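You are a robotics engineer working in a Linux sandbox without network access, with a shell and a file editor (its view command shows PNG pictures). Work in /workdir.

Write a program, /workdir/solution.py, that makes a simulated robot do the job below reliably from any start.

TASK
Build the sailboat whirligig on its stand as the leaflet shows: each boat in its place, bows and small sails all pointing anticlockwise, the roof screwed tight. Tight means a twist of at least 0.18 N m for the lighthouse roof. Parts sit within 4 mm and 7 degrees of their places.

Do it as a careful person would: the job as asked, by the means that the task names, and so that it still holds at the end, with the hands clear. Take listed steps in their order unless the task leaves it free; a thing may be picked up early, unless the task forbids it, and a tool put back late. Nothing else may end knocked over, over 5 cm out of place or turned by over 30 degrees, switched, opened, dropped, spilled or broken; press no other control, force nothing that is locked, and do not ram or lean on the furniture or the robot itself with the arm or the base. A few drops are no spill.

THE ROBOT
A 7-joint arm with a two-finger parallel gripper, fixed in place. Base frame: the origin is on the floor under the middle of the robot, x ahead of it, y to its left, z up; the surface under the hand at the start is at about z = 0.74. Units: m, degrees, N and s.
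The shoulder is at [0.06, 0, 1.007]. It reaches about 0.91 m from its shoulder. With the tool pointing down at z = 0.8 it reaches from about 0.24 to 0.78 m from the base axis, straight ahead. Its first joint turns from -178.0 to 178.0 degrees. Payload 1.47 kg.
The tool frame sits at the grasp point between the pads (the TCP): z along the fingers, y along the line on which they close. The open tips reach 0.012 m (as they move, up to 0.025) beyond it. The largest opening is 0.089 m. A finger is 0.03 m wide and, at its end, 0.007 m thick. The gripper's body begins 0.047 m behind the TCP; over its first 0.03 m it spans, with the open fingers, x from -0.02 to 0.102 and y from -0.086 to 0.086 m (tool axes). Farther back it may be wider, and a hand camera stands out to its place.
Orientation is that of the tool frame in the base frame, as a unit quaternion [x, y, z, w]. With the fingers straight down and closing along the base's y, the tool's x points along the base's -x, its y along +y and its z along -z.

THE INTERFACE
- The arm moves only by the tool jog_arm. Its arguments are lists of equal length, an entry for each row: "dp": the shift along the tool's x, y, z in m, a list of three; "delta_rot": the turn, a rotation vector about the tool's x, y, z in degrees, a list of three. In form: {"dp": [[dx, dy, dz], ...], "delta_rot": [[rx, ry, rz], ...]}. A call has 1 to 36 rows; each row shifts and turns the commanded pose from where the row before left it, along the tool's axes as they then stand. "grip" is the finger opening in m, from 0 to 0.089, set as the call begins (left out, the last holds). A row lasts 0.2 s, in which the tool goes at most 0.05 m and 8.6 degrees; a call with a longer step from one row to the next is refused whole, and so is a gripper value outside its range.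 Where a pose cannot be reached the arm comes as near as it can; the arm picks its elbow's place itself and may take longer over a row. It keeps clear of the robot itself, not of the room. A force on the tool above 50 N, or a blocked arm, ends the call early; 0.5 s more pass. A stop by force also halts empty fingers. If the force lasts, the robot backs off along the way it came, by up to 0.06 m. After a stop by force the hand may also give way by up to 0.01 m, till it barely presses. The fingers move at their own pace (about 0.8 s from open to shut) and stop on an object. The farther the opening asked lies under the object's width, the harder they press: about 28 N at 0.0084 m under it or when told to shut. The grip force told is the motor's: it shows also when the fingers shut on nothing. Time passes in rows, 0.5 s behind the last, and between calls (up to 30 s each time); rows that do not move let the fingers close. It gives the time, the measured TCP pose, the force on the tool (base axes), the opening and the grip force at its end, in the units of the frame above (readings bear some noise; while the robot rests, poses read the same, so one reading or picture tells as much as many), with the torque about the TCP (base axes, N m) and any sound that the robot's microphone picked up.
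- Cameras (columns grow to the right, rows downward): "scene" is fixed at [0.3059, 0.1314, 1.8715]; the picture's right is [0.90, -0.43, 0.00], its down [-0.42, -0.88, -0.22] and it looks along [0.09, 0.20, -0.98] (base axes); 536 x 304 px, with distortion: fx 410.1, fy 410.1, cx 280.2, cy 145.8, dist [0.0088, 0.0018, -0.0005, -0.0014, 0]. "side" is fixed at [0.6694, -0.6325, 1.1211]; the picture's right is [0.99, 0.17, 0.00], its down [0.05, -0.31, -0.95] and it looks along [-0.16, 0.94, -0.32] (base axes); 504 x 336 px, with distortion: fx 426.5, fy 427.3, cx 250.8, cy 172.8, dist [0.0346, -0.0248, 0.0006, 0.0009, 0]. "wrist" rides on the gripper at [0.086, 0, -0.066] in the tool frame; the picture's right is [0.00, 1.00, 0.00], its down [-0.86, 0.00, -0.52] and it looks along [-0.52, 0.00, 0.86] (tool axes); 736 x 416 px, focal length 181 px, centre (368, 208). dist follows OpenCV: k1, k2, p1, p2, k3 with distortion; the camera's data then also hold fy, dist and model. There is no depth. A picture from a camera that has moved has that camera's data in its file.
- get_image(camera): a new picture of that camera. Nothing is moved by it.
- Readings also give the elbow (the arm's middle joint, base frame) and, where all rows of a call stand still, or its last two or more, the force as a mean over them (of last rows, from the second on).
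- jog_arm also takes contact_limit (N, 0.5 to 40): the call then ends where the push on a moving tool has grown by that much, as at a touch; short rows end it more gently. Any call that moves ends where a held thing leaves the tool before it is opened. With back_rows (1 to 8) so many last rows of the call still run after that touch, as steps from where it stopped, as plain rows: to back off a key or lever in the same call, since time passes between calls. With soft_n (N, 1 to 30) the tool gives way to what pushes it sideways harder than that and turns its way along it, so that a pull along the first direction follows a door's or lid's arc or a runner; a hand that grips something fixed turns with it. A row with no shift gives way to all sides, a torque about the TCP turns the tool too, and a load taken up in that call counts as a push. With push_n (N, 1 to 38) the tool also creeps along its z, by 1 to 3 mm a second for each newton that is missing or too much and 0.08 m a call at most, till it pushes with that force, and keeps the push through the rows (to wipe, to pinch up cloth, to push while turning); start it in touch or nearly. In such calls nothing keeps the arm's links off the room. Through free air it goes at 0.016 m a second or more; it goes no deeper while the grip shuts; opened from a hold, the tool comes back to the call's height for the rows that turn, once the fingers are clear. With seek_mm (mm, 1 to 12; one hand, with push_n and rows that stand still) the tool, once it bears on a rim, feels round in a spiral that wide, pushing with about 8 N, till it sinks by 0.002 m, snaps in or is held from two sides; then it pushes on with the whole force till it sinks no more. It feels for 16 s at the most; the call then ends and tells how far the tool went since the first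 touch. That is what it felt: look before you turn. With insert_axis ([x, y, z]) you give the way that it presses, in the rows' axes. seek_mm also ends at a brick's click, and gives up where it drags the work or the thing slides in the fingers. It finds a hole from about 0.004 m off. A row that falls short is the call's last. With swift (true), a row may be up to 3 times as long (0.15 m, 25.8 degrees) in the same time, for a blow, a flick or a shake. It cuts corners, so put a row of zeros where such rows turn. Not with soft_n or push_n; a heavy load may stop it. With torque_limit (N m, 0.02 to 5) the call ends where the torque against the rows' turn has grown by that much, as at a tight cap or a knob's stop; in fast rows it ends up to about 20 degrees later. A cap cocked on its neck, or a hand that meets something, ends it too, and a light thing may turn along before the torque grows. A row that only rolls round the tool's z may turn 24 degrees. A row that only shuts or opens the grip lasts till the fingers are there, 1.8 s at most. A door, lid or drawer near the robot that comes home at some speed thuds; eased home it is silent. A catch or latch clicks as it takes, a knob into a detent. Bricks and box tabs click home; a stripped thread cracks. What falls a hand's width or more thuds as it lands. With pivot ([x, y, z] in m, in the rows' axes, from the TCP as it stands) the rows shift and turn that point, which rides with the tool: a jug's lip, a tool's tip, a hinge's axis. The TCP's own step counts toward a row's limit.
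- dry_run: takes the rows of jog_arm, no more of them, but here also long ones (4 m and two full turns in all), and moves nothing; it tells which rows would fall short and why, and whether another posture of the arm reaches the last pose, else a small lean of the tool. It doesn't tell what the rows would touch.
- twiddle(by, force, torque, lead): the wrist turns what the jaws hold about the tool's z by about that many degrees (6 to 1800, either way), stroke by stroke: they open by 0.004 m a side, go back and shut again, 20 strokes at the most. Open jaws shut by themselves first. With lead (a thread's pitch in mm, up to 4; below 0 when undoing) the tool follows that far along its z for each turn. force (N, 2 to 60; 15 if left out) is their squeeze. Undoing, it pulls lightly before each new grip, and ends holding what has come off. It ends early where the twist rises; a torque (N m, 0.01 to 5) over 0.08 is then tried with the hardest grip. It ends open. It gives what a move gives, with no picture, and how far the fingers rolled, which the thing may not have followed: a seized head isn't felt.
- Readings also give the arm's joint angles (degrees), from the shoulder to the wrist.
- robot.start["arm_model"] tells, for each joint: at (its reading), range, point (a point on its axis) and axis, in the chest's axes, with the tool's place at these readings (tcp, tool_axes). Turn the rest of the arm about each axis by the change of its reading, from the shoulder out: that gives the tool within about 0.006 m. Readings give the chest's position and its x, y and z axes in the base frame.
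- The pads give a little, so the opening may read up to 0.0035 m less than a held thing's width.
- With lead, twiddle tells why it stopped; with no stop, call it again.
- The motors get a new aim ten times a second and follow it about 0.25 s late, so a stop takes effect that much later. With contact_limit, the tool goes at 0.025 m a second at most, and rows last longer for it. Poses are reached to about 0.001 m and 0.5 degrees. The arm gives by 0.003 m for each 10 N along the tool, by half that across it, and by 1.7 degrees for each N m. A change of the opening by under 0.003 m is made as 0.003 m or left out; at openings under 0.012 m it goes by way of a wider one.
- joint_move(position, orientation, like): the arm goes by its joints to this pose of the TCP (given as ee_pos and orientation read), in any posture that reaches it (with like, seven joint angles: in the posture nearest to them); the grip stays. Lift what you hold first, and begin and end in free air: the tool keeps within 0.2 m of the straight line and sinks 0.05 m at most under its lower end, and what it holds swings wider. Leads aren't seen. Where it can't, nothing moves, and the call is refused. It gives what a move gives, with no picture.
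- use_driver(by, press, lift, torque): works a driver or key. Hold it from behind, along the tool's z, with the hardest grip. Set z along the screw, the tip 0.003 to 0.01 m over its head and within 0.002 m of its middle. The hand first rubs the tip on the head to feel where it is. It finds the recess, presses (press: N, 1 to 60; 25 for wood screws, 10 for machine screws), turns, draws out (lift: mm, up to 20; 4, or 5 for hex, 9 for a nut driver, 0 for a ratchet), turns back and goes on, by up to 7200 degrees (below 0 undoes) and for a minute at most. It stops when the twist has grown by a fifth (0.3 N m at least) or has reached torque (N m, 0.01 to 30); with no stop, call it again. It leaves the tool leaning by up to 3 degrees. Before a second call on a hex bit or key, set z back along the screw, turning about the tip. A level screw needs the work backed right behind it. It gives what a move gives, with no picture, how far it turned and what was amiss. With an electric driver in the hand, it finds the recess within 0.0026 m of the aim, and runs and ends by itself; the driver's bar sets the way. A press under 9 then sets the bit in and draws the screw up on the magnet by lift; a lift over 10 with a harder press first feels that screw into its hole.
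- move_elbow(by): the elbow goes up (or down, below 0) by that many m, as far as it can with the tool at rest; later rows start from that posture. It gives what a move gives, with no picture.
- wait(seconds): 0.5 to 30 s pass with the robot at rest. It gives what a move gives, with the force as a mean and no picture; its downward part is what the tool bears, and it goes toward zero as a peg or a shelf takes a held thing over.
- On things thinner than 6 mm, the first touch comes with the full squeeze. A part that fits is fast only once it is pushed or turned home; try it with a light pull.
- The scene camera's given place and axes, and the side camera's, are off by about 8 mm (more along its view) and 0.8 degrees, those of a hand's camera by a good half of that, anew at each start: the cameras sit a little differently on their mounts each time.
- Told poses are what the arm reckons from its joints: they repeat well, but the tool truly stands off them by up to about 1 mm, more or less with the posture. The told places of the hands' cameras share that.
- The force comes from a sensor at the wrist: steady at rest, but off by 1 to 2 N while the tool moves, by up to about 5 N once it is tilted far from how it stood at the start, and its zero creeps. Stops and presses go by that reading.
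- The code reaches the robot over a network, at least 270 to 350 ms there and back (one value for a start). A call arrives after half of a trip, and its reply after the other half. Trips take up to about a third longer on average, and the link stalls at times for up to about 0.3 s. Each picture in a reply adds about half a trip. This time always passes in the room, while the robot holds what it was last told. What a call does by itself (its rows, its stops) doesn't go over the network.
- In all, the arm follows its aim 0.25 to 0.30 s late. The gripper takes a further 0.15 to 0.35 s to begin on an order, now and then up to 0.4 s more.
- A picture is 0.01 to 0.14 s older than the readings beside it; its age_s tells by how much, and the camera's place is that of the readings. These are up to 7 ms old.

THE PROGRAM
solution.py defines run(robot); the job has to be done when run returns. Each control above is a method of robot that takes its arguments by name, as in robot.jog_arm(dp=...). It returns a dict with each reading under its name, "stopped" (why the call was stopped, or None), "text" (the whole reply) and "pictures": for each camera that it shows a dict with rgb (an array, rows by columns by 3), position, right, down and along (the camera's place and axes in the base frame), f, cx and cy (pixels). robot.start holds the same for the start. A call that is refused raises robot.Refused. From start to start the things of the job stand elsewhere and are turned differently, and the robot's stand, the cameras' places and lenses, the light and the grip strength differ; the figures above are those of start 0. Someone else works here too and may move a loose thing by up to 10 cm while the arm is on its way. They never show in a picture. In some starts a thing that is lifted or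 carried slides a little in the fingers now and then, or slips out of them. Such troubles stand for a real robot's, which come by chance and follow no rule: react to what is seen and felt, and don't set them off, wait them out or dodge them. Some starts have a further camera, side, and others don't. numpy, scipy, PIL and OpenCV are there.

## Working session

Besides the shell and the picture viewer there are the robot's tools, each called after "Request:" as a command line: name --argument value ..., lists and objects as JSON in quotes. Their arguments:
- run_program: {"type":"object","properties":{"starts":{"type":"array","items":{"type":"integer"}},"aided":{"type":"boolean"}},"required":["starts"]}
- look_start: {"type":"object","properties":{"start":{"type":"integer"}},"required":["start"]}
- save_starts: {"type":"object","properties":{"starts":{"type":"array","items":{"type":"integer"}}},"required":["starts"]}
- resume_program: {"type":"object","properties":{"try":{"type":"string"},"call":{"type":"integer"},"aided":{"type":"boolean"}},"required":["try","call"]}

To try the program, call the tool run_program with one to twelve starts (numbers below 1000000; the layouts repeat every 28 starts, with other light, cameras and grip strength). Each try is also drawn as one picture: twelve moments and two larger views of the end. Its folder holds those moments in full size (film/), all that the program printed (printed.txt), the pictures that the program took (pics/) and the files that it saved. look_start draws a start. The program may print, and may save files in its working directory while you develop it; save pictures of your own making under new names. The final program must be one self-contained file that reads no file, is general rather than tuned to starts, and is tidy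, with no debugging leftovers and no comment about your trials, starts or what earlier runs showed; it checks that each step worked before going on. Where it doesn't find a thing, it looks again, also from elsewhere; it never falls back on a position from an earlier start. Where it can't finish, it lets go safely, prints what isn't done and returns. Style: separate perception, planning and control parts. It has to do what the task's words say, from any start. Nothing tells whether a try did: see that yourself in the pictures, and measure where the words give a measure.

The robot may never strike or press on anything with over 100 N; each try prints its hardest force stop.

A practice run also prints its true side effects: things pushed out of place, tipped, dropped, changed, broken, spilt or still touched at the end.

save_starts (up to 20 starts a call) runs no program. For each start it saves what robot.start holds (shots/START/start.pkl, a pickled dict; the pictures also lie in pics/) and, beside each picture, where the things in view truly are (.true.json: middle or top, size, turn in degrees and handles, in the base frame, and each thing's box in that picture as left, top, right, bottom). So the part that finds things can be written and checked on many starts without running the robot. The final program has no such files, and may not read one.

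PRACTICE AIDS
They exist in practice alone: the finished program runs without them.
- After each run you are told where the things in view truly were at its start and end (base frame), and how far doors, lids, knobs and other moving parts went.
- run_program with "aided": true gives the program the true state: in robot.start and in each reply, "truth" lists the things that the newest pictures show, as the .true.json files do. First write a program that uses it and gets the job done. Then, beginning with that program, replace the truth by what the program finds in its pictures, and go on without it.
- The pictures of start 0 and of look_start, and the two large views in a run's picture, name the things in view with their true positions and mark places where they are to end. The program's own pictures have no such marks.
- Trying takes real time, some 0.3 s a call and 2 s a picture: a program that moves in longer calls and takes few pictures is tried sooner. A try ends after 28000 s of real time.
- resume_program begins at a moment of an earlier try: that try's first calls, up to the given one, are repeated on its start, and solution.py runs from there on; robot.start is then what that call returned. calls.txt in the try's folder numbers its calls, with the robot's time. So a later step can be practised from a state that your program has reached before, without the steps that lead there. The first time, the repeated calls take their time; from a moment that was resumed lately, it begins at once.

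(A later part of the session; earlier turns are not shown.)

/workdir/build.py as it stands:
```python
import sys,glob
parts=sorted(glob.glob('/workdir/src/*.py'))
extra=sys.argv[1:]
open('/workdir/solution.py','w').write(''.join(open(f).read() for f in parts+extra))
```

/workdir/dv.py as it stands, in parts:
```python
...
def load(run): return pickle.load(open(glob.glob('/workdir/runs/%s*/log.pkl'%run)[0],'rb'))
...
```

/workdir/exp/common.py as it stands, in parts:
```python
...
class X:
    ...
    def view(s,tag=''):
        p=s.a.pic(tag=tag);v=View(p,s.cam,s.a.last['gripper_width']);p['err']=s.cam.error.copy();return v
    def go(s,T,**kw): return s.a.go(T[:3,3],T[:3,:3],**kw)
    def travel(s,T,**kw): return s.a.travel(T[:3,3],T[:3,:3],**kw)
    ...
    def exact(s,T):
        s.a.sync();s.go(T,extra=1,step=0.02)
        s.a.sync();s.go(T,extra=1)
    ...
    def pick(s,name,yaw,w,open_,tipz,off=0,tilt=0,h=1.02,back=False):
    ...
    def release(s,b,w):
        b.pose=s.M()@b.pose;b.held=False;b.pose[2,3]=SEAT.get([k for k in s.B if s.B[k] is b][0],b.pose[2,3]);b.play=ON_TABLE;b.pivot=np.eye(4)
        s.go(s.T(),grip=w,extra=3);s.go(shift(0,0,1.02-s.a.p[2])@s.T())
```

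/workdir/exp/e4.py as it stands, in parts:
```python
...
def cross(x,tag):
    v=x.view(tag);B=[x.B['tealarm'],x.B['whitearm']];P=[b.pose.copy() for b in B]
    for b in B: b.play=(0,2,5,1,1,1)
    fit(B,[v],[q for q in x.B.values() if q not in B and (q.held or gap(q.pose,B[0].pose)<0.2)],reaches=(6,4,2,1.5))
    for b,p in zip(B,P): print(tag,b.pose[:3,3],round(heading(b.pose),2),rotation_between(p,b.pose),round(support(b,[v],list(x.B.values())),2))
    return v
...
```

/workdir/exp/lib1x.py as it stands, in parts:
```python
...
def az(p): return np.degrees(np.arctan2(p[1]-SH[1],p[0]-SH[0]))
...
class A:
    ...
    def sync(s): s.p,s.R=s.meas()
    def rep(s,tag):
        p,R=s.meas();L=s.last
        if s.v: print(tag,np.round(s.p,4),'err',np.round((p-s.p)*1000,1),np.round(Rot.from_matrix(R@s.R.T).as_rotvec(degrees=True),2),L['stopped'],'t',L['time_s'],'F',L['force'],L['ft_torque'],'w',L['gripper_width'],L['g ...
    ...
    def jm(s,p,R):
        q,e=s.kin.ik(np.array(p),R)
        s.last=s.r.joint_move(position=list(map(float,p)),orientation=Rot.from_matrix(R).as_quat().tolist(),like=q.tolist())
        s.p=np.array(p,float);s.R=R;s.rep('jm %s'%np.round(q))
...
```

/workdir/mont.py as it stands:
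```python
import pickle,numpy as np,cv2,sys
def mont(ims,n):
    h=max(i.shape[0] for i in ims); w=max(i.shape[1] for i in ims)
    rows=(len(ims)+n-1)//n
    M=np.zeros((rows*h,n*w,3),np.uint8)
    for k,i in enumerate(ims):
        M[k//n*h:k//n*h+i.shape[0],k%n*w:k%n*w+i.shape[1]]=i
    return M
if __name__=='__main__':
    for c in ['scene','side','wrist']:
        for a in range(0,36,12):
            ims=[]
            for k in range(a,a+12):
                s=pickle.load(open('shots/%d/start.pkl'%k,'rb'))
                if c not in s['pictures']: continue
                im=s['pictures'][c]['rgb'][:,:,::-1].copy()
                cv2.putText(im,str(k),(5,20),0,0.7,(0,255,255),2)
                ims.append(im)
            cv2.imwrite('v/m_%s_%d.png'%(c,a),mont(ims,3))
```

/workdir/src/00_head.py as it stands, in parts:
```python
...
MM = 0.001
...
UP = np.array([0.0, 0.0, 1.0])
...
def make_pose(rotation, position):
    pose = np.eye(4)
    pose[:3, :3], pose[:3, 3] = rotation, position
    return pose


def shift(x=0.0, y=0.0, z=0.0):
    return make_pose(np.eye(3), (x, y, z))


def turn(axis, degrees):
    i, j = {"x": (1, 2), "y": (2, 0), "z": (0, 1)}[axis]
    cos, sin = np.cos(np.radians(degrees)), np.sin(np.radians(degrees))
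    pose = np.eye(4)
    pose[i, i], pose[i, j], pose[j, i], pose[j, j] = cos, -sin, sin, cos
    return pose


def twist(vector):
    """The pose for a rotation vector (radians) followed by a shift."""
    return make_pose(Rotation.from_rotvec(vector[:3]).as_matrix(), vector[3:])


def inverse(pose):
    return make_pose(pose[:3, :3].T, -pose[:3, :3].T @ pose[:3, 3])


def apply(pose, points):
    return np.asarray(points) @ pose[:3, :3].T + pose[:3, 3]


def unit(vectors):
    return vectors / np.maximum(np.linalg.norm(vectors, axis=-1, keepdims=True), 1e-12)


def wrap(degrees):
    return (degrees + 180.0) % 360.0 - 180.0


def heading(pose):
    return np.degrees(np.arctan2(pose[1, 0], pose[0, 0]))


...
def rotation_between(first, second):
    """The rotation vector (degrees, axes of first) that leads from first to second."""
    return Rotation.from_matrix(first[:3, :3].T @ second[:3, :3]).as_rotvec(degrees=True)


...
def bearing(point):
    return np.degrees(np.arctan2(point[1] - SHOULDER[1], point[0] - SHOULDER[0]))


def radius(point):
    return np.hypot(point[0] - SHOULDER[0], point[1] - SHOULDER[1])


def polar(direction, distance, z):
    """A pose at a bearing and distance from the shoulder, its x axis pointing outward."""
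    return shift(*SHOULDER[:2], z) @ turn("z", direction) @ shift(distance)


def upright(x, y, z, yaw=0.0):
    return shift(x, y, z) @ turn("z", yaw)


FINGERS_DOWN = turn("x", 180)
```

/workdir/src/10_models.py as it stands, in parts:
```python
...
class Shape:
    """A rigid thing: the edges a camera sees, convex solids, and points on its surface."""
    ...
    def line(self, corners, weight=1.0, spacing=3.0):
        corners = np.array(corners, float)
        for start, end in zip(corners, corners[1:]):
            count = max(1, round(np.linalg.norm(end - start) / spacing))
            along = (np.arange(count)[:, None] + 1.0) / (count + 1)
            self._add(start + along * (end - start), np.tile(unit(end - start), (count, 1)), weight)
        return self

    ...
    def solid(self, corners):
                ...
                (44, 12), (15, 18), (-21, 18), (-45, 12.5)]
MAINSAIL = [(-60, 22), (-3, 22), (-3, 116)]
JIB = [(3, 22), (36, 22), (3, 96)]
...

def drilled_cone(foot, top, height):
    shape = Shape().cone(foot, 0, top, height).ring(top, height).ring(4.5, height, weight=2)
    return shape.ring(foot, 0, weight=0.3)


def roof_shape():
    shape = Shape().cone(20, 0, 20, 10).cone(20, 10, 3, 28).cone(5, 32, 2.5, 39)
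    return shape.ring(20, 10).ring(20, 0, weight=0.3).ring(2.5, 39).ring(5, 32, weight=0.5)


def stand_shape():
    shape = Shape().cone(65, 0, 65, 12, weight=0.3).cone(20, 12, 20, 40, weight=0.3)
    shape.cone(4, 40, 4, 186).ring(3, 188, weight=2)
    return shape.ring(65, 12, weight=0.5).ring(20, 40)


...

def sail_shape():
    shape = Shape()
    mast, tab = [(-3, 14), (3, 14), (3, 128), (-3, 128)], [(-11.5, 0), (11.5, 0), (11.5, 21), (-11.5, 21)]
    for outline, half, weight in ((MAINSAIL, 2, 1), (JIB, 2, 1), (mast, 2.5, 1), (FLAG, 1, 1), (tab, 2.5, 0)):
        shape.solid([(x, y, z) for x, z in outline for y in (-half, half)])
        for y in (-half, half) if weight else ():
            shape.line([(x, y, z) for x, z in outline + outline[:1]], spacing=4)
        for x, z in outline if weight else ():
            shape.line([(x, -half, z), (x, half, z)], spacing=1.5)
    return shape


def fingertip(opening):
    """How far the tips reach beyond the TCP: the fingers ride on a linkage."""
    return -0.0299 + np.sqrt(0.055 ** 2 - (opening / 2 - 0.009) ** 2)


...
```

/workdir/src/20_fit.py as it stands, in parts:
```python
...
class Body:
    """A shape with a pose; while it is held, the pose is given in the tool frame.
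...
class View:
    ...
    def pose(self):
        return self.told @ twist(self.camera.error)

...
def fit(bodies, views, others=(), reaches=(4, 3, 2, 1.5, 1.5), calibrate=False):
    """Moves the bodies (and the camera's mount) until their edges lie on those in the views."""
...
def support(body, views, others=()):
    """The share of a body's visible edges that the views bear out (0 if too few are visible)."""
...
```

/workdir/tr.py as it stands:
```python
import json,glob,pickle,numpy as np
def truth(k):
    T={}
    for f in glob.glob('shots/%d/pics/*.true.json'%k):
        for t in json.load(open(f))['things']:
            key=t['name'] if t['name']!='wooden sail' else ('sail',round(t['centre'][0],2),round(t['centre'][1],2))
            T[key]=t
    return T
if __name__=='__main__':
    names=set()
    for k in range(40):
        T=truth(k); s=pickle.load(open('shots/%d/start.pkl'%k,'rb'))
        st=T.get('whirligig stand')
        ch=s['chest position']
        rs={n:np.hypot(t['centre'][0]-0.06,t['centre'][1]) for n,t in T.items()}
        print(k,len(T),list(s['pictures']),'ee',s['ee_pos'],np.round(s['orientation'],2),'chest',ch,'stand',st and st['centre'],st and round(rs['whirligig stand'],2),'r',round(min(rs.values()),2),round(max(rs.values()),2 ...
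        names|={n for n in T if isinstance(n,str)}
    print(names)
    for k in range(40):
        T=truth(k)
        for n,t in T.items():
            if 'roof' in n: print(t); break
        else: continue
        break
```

View /workdir/v/a.png

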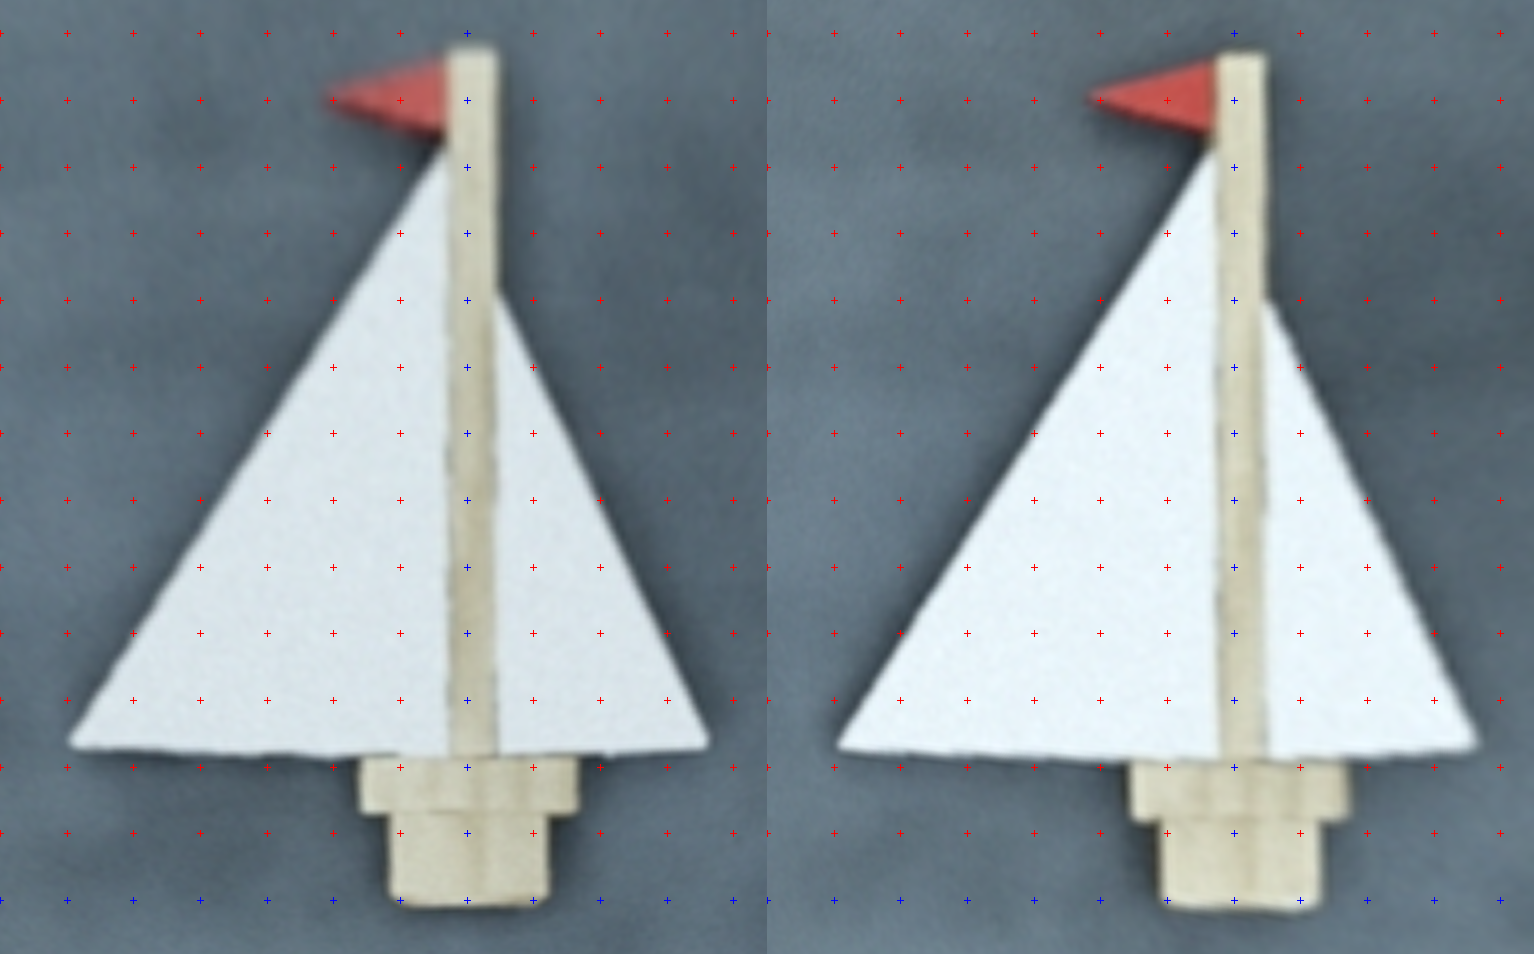

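```bash
cd /workdir && cat > src/40_kin.py <<'E'


# ======================================================================================
# Planning
# ======================================================================================

class Kinematics:
    """The arm's joints, from the model that the robot gives at the start."""

    LOW = np.array([-170, -110, -60, 26, -110, -90, -162])
    HIGH = np.array([170, 110, 60, 172, 110, 170, 162])
    EASE = np.array([1, 1, 0.15, 1, 1, 1, 1])

    def __init__(self, start):
        model = start["arm_model"]
        chest = make_pose(np.array(start["chest axes"]).T, start["chest position"])
        self.zero = np.array(model["at"])
        self.points = apply(chest, model["point"])
        self.axes = unit(np.array(model["axis"]) @ chest[:3, :3].T)
        tool_axes = Rotation.from_matrix(np.array(model["tool_axes"]).T).as_matrix()
        self.tool = chest @ make_pose(tool_axes, model["tcp"])

    def forward(self, angles):
        """The tool's pose, and a point and the direction of each joint's axis."""
        turns = Rotation.from_rotvec(self.axes * np.radians(angles - self.zero)[:, None]).as_matrix()
        moved, points, axes = np.eye(4), [], []
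        for point, axis, rotation in zip(self.points, self.axes, turns):
            points.append(apply(moved, point))
            axes.append(moved[:3, :3] @ axis)
            moved = moved @ make_pose(rotation, point - rotation @ point)
        return moved @ self.tool, np.array(points), np.array(axes)

    def solve(self, pose):
        """Joint angles with the elbow up that reach the pose well within the limits, or None."""
        direction = bearing(pose[:3, 3])
        angles = np.array([direction, 20, 0, 100, 0, 50, wrap(direction - untilted_heading(pose))])
        last = np.inf
        for count in range(40):
            tool, points, axes = self.forward(angles)
            miss = np.r_[pose[:3, 3] - tool[:3, 3],
                         0.25 * Rotation.from_matrix(pose[:3, :3] @ tool[:3, :3].T).as_rotvec()]
            size = np.linalg.norm(miss)
            if size < 0.5 * MM:
                return angles
            if count > 6 and size > 0.93 * last:
                break
            last = size
            rates = np.vstack([np.cross(axes, tool[:3, 3] - points).T, 0.25 * axes.T]) * self.EASE
            step = self.EASE * np.degrees(rates.T @ np.linalg.solve(rates @ rates.T + 1e-4 * np.eye(6), miss))
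            angles = np.clip(angles + step * min(1, 25 / np.abs(step).max()), self.LOW, self.HIGH)
        return None


def lean_of(tool):
    """The rotation vector (radians, base axes) that takes a plumb tool to this one's slant."""
    axis = np.cross(-UP, tool[:3, 2])
    return unit(axis) * np.arctan2(np.linalg.norm(axis), -tool[2, 2])


def untilted_heading(tool):
    return heading(twist(np.r_[-lean_of(tool), 0, 0, 0]) @ tool)
E
python3 - <<'E'
from dv import *
from tr import truth
import time
s=pickle.load(open('shots/0/start.pkl','rb'));K=Kinematics(s)
t=time.time()
for tilt in (0,15,30,40,50):
  print(tilt,[(z,max([r for r in np.arange(0.6,0.92,0.005).round(3).tolist() if K.solve(polar(0,r,z)@turn('y',-tilt)@FINGERS_DOWN) is not None]+[0])) for z in (0.77,0.84,0.92,1.0,1.07)])
print((time.time()-t)/25/64)
for q4 in range(0,40,4):
    T,P,A=K.forward(np.array([0,40,0,q4,0,50,0.]));print(q4,round(np.linalg.norm(P[5]-P[1]),4),end='; ')
print()
for k in range(28):
    S=[t for n,t in truth(k).items() if n[0]=='sail'];out=[]
    for t in sorted(S,key=lambda t:-radius(t['centre']))[:2]:
        P=upright(*t['centre'][:2],0.746,t['yaw'])@shift(0.012);best=None
        for lean,tilt in sorted(product((0,3,-3),range(-60,61,5)),key=lambda c:abs(c[0])*100+abs(c[1])):
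            for f,x in product((0,180),(0,-0.012,0.008)):
                G=P@shift(x,0,0.07)@turn('z',f)@turn('x',lean)@turn('y',-tilt)@FINGERS_DOWN@shift(0,0,-0.025)
                if K.solve(G) is not None and K.solve(shift(0,0,0.02)@G) is not None: best=(lean,tilt,f,x);break
            if best: break
        out.append((round(float(radius(P[:3,3])),3),round(float(wrap(t['yaw']-bearing(P[:3,3])))),best))
    print(k,len(S),out)
E
```

```text
0 [(0.77, 0.72), (0.84, 0.72), (0.92, 0.705), (1.0, 0.675), (1.07, 0.645)]
15 [(0.77, 0.785), (0.84, 0.78), (0.92, 0.77), (1.0, 0.75), (1.07, 0.72)]
30 [(0.77, 0.835), (0.84, 0.835), (0.92, 0.83), (1.0, 0.815), (1.07, 0.79)]
40 [(0.77, 0.855), (0.84, 0.865), (0.92, 0.86), (1.0, 0.85), (1.07, 0.83)]
50 [(0.77, 0.87), (0.84, 0.88), (0.92, 0.885), (1.0, 0.875), (1.07, 0.865)]
0.002357386201620102
0 0.6359; 4 0.64; 8 0.6433; 12 0.6459; 16 0.6476; 20 0.6486; 24 0.6487; 28 0.6481; 32 0.6468; 36 0.6446; 
0 4 [(0.719, -108, (0, 0, 0, 0.008)), (0.652, -109, (0, 0, 0, 0))]
1 4 [(0.657, -113, (0, 0, 0, 0)), (0.593, -116, (0, 0, 0, 0))]
2 4 [(0.647, -106, (0, 0, 0, 0)), (0.581, -108, (0, 0, 0, 0))]
3 4 [(0.55, -127, (0, 0, 0, 0)), (0.495, -132, (0, 0, 0, 0))]
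4 4 [(0.651, -146, (0, 0, 0, 0)), (0.616, -151, (0, 0, 0, 0))]
5 4 [(0.661, -114, (0, 0, 0, 0)), (0.597, -117, (0, 0, 0, 0))]
6 4 [(0.739, -97, None), (0.67, -98, (0, 0, 0, 0))]
7 4 [(0.742, -106, (0, -25, 0, 0)), (0.676, -108, (0, 0, 0, 0))]
8 4 [(0.645, -150, (0, 0, 0, 0)), (0.613, -156, (0, 0, 0, 0))]
9 4 [(0.791, -110, None), (0.726, -111, (0, -5, 0, 0))]
10 4 [(0.623, -134, (0, 0, 0, 0)), (0.576, -138, (0, 0, 0, 0))]
11 4 [(0.657, -124, (0, 0, 0, 0)), (0.6, -128, (0, 0, 0, 0))]
12 4 [(0.756, -123, (0, -15, 0, 0.008)), (0.698, -126, (0, 0, 0, 0))]
13 4 [(0.737, -107, (0, -15, 0, 0.008)), (0.671, -108, (0, 0, 0, 0))]
14 4 [(0.695, -123, (0, 0, 0, 0)), (0.638, -127, (0, 0, 0, 0))]
15 4 [(0.628, -142, (0, 0, 0, 0)), (0.587, -147, (0, 0, 0, 0))]
16 4 [(0.57, -118, (0, 0, 0, 0)), (0.51, -122, (0, 0, 0, 0))]
17 4 [(0.756, -121, (0, -15, 0, 0.008)), (0.697, -124, (0, 0, 0, 0))]
18 4 [(0.623, -146, (0, 0, 0, 0)), (0.586, -152, (0, 0, 0, 0))]
19 4 [(0.723, -132, (0, -5, 0, 0)), (0.673, -136, (0, 0, 0, 0))]
20 4 [(0.708, -108, (0, 0, 0, 0)), (0.642, -110, (0, 0, 0, 0))]
21 4 [(0.608, -134, (0, 0, 0, 0)), (0.56, -139, (0, 0, 0, 0))]
22 4 [(0.726, -139, (0, -5, 0, 0)), (0.683, -144, (0, 0, 0, 0))]
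23 4 [(0.749, -127, (0, -10, 0, 0.008)), (0.694, -131, (0, 0, 0, 0))]
24 4 [(0.56, -119, (0, 0, 0, 0)), (0.5, -123, (0, 0, 0, 0))]
25 4 [(0.74, -151, (0, -5, 0, 0.008)), (0.708, -156, (0, 0, 0, 0))]
26 4 [(0.736, -121, (0, -10, 0, 0)), (0.677, -124, (0, 0, 0, 0))]
27 4 [(0.741, -116, (0, -15, 0, 0)), (0.68, -119, (0, 0, 0, 0))]
```

```bash
cd /workdir && python3 - <<'E'
s=open('src/10_models.py').read()
i=s.index('def sail_shape');j=s.index('def fingertip')
s=s[:i]+'''def sail_shape():
    shape = Shape()
    for outline, half_thickness in SAIL_PANELS:
        shape.solid([(x, y, z) for x, z in outline for y in (-half_thickness, half_thickness)])
        for y in (-half_thickness, half_thickness):
            shape.line([(x, y, z) for x, z in outline + outline[:1]], spacing=4)
        for x, z in outline:
            shape.line([(x, -half_thickness, z), (x, half_thickness, z)], spacing=1.2)
    return shape


'''+s[j:]
i=s.index('MAINSAIL = ');j=s.index('\n\n\ndef drilled_cone')
s=s[:i]+'''SAIL_PANELS = [([(-11.7, 0), (11.7, 0), (11.7, 14), (-11.7, 14)], 2.5),    # tab
               ([(-16, 14), (16, 14), (16, 22), (-16, 22)], 2.5),          # shoulder
               ([(-3.5, 22), (3.5, 22), (3.5, 128), (-3.5, 128)], 2.5),    # mast
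               ([(-60, 24), (-3.5, 22), (-3.5, 114.5)], 2.0),              # mainsail
               ([(3.5, 22), (36, 24), (3.5, 92.5)], 2.0),                  # small sail
               ([(-3.5, 116), (-3.5, 127), (-22.5, 121.5)], 1.5)]          # flag'''+s[j:]
open('src/10_models.py','w').write(s)
E
cat > exp/e6.py <<'E'
def run(robot):
    x=X(robot);a=x.a;x.cam.error=np.r_[np.radians([-0.093,-0.1477,-0.0497]),np.array([3.5714,-3.9883,2.3004])*MM]
    a.go([0.4,0.2,1.05]);a.jm([0.45,0.25,1.02],tool(-20))
    x.B={'sail%d'%i:Body(sail_shape(),upright(c[0],c[1],0.746,-110)@shift(0.012)) for i,c in enumerate([(0.532,0.366),(0.598,0.342)])}
    S=list(x.B.values());b=S[0]
    def Gf(): return b.pose@shift(-0.0095,0,0.113)@turn('z',90)@turn('y',-20)@FINGERS_DOWN@shift(0,0,-fingertip(0.026))
    x.travel(shift(0,0,0.04)@Gf(),grip=0.045,h=1.0,extra=1);v=x.view('edge pre')
    for q in S: q.play=(2,2,5,8,8,1)
    fit(S,[v],reaches=(6,4,3,2,1.5));print([(q.pose[:3,3],support(q,[v],S)) for q in S])
    x.go(Gf(),contact_limit=4,step=0.01);x.go(x.T(),grip=0.0,extra=6);G=x.T();v=x.view('edge closed');b.pose=inverse(v.tool)@b.pose;b.held=True
    x.go(shift(0,0,0.06)@G,extra=2,step=0.02);v=x.view('edge held');p0=b.pose.copy();b.pivot=shift(0,0,0.12);b.play=(3,3,3,2,2,2);fit([b],[v]);print('d',(b.pose-p0)[:3,3]*1000,rotation_between(p0,b.pose),support(b,[v]))
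    x.go(shift(0,0,0.12)@G@turn('z',30));x.go(shift(0,0,0.06)@G,extra=2);v=x.view('edge held');p0=b.pose.copy();fit([b],[v]);print('d',(b.pose-p0)[:3,3]*1000,rotation_between(p0,b.pose),support(b,[v]))
    x.go(G,contact_limit=4,step=0.01);x.release(b,0.045)
    print('RACK');x.travel(upright(0.41,0.412,0.82,-20)@FINGERS_DOWN,grip=0.08,h=1.0);x.view('rack');x.go(upright(0.41,0.412,0.765,-20)@FINGERS_DOWN,contact_limit=4,step=0.01);x.go(x.T(),grip=0.03,extra=5)
    x.go(x.T()@shift(-0.015),contact_limit=10,step=0.005,extra=2);x.view('rack');x.go(x.T(),grip=0.08,extra=5);x.go(shift(0,0,0.25)@x.T())
    a.jm([0.45,-0.3,1.05],tool(-40))
    st=Body(stand_shape(),upright(0.5333,-0.07,0.74));x.B={'whirligig':st,'roof':Body(roof_shape(),upright(0.704,-0.551,0.74))}
    b=x.pick('roof',az(x.B['roof'].pose[:3,3]),0.04,0.06,0.0112,h=0.9,tilt=40,off=0.008,back=True)
    G=x.Glast;T=polar(az(G[:3,3]),-0.2,0)@inverse(polar(az(G[:3,3]),0,0))@G
    x.go(shift(0,0,0.06)@T);x.go(shift(0,0,-0.003)@T,contact_limit=4,step=0.01);x.release(b,0.06)
    b.pose=upright(*b.pose[:2,3],0.74)
    b=x.pick('roof',az(x.B['roof'].pose[:3,3]),0.04,0.06,0.002);A0=az(st.pose[:3,3])
    T=upright(0.5333,-0.07,0.932,A0)@inverse(upright(0,0,0,-heading(b.pose))@upright(*b.pose[:3,3])@FINGERS_DOWN) if 0 else upright(0.5333,-0.07,0.932,A0)@FINGERS_DOWN@shift(*-b.pose[:3,3])
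    x.travel(shift(0,0,0.05)@T,h=1.02);a.jm(a.p,a.R);x.exact(T)
    x.go(shift(0,0,-0.02)@x.T(),contact_limit=4,step=0.005,extra=2);x.view('roof on');P=a.p.copy();R=T[:3,:3]
    for k in range(7):
        a.last=robot.twiddle(by=360,force=25,torque=0.3,lead=1.25);a.sync();a.rep('tw');st_=a.last['stopped']
        a.go(np.r_[P[:2],a.p[2]],R,extra=1)
        if st_: break
    x.view('roof tight');x.go(shift(0,0,0.07)@x.T())
    print('TURN');ang=-138
    def pusher(an): return upright(0.5333,-0.07,0.795,an)@shift(0.115,-0.032)@turn('z',-90)@FINGERS_DOWN@shift(0,0,-0.025)
    x.travel(shift(0,0,0.05)@pusher(ang),grip=0.0,h=1.02);x.go(pusher(ang),contact_limit=3,step=0.01)
    for k in range(4):
        x.go(pusher(ang+3*(k+1)),contact_limit=6,extra=2)
    x.view('turned');x.go(shift(0,0,0.2)@x.T())
E
python3 build.py exp/lib1x.py exp/common.py exp/e6.py; tail -1 runs/011_start15/calls.txt
```

```text
249 499.9 s get_image
```

Request:
resume_program --try "011_start15" --call 249 --aided true

```text
start 15: the program ran to its end; ended at 762 s after 69 calls; force stops 0; side effects: none; picture: runs/012_start15/film.png
truly, at the start (base frame, m): whirligig stand middle [0.533, -0.07, 0.834], turned 22.0 degrees; brass bearing disc middle [0.686, -0.073, 0.744], turned -6.0 degrees; teal cross arm middle [0.432, 0.132, 0.756], turned -8.0 degrees; white cross arm middle [0.56, 0.243, 0.756], turned 7.0 degrees; red boat hull middle [0.343, -0.2, 0.752], turned 39.0 degrees; wooden sail middle [0.4, 0.414, 0.81], turned -110.0 degrees; blue boat hull middle [0.406, -0.432, 0.752], turned -41.0 degrees; wooden sail middle [0.466, 0.39, 0.81], turned -110.0 degrees; orange boat hull middle [0.354, 0.039, 0.752], turned 21.0 degrees; wooden sail middle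 [0.532, 0.366, 0.81], turned -110.0 degrees; green boat hull middle [0.555, -0.23, 0.752], turned -37.0 degrees; wooden sail middle [0.598, 0.342, 0.81], turned -110.0 degrees; white tower piece middle [0.592, -0.364, 0.762], turned 13.0 degrees; black tower piece middle [0.496, -0.554, 0.757], turned 15.0 degrees; gallery disc middle [0.415, -0.301, 0.744], turned -99.0 degrees; lantern bead middle [0.654, -0.255, 0.751], turned 54.0 degrees
truly, at the end (base frame, m): whirligig stand middle [0.534, -0.072, 0.834], turned 25.0 degrees; brass bearing disc middle [0.534, -0.073, 0.784], turned -4.0 degrees; teal cross arm middle [0.534, -0.073, 0.804], turned -44.0 degrees; white cross arm middle [0.534, -0.073, 0.804], turned 47.0 degrees; red boat hull middle [0.554, -0.218, 0.776], turned -136.0 degrees; wooden sail middle [0.398, 0.21, 0.742], turned -88.0 degrees; blue boat hull middle [0.642, -0.01, 0.796], turned -61.0 degrees; wooden sail middle [0.437, 0.001, 0.875], turned -134.0 degrees; orange boat hull middle [0.439, 0.003, 0.813], turned -134.0 degrees; wooden sail middle [0.536, 0.379, 0.81], turned -110.0 degrees; green boat hull middle [0.556, -0.229, 0.752], turned -37.0 degrees; wooden sail middle [0.597, 0.343, 0.81], turned -110.0 degrees; white tower piece middle [0.534, -0.072, 0.828], turned 51.0 degrees; black tower piece middle [0.534, -0.072, 0.868], turned 63.0 degrees; gallery disc middle [0.534, -0.073, 0.89], turned -63.0 degrees; lantern bead middle [0.534, -0.073, 0.906], turned 75.0 degrees
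z of: [170.0, -170.0]
TURN
travel [ 0.4264 -0.1232  0.87  ] err [-0.8  0.2 -0. ] [-0.    0.   -0.16] None t 751.4 F [-0.3, -0.6, -0.8] [0.1, -0.04, 0.01] w 0.0 20.4 [1, -8, -19, 143, -4, 45, -148] joints allow a turn about the tool's z of: [320.0, -30.0]
go [ 0.4264 -0.1232  0.82  ] err [-0.7  0.4  0.4] [ 0.1  -0.05 -0.16] None t 754.3 F [-0.4, -1.1, -0.9] [0.16, -0.04, 0.01] w 0.0 20.6 [1, -1, -20, 145, 0, 36, -150] joints allow a turn about the tool's z of: [320.0, -20.0]
go [ 0.4294 -0.1287  0.82  ] err [-1.2  1.8  0.3] [ 0.19  0.17 -0.03] None t 755.7 F [-3.1, 2.5, 0.6] [0.14, 0.01, -0.02] w 0.0 20.2 [1, 0, -20, 144, 0, 36, -154] mean force: [-2.6, 2.55, 0.39]|joints allow a turn about the tool's z of: [330.0, -20.0]
go [ 0.4326 -0.134   0.82  ] err [-4.1  5.6 -0.8] [ 0.02  0.36 -1.79] stopped in row 2: the force on the tool changed by as much as was asked; the commanded pose now lies on the row's line, as far along as the tool got t 757.1 F [0.0, -1.0, -0.9] [0.14, 0.01, 0.01] w 0.0 20.4 [1, 0, -20, 144, 0, 36, -155] joints allow a turn about the tool's z of: [330.0, -20.0]|stopped in row 2: the force on the tool changed by as much as was asked; the commanded pose now lies on the row's line, as far along as the tool got
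go [ 0.4361 -0.1392  0.82  ] err [-6.3  8.  -1.5] [ 0.27  0.76 -2.33] stopped in row 2: the force on the tool changed by as much as was asked; the commanded pose now lies on the row's line, as far along as the tool got t 758.5 F [-0.2, -0.9, -0.9] [0.14, -0.03, 0.0] w 0.0 20.5 [0, 1, -20, 143, 0, 37, -159] joints allow a turn about the tool's z of: [330.0, -10.0]|stopped in row 2: the force on the tool changed by as much as was asked; the commanded pose now lies on the row's line, as far along as the tool got
go [ 0.4398 -0.1442  0.82  ] err [-7.2 10.2 -1.2] [ 0.07  0.58 -3.15] stopped in row 1: the force on the tool changed by as much as was asked; the commanded pose now lies on the row's line, as far along as the tool got t 760.0 F [-0.3, -0.7, -0.7] [0.11, -0.05, 0.0] w 0.0 20.0 [0, 1, -20, 143, 1, 36, -161] joints allow a turn about the tool's z of: [330.0, -10.0]|stopped in row 1: the force on the tool changed by as much as was asked; the commanded pose now lies on the row's line, as far along as the tool got
go [ 0.4326 -0.134   1.0188] err [-1.1  0.2  0.6] [-0.19 -0.18 -0.58] None t 762.3 F [-0.5, -0.9, -0.8] [0.14, -0.05, 0.0] w 0.0 20.4 [0, -17, -18, 124, -5, 72, -155] joints allow a turn about the tool's z of: [340.0, -20.0]
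```

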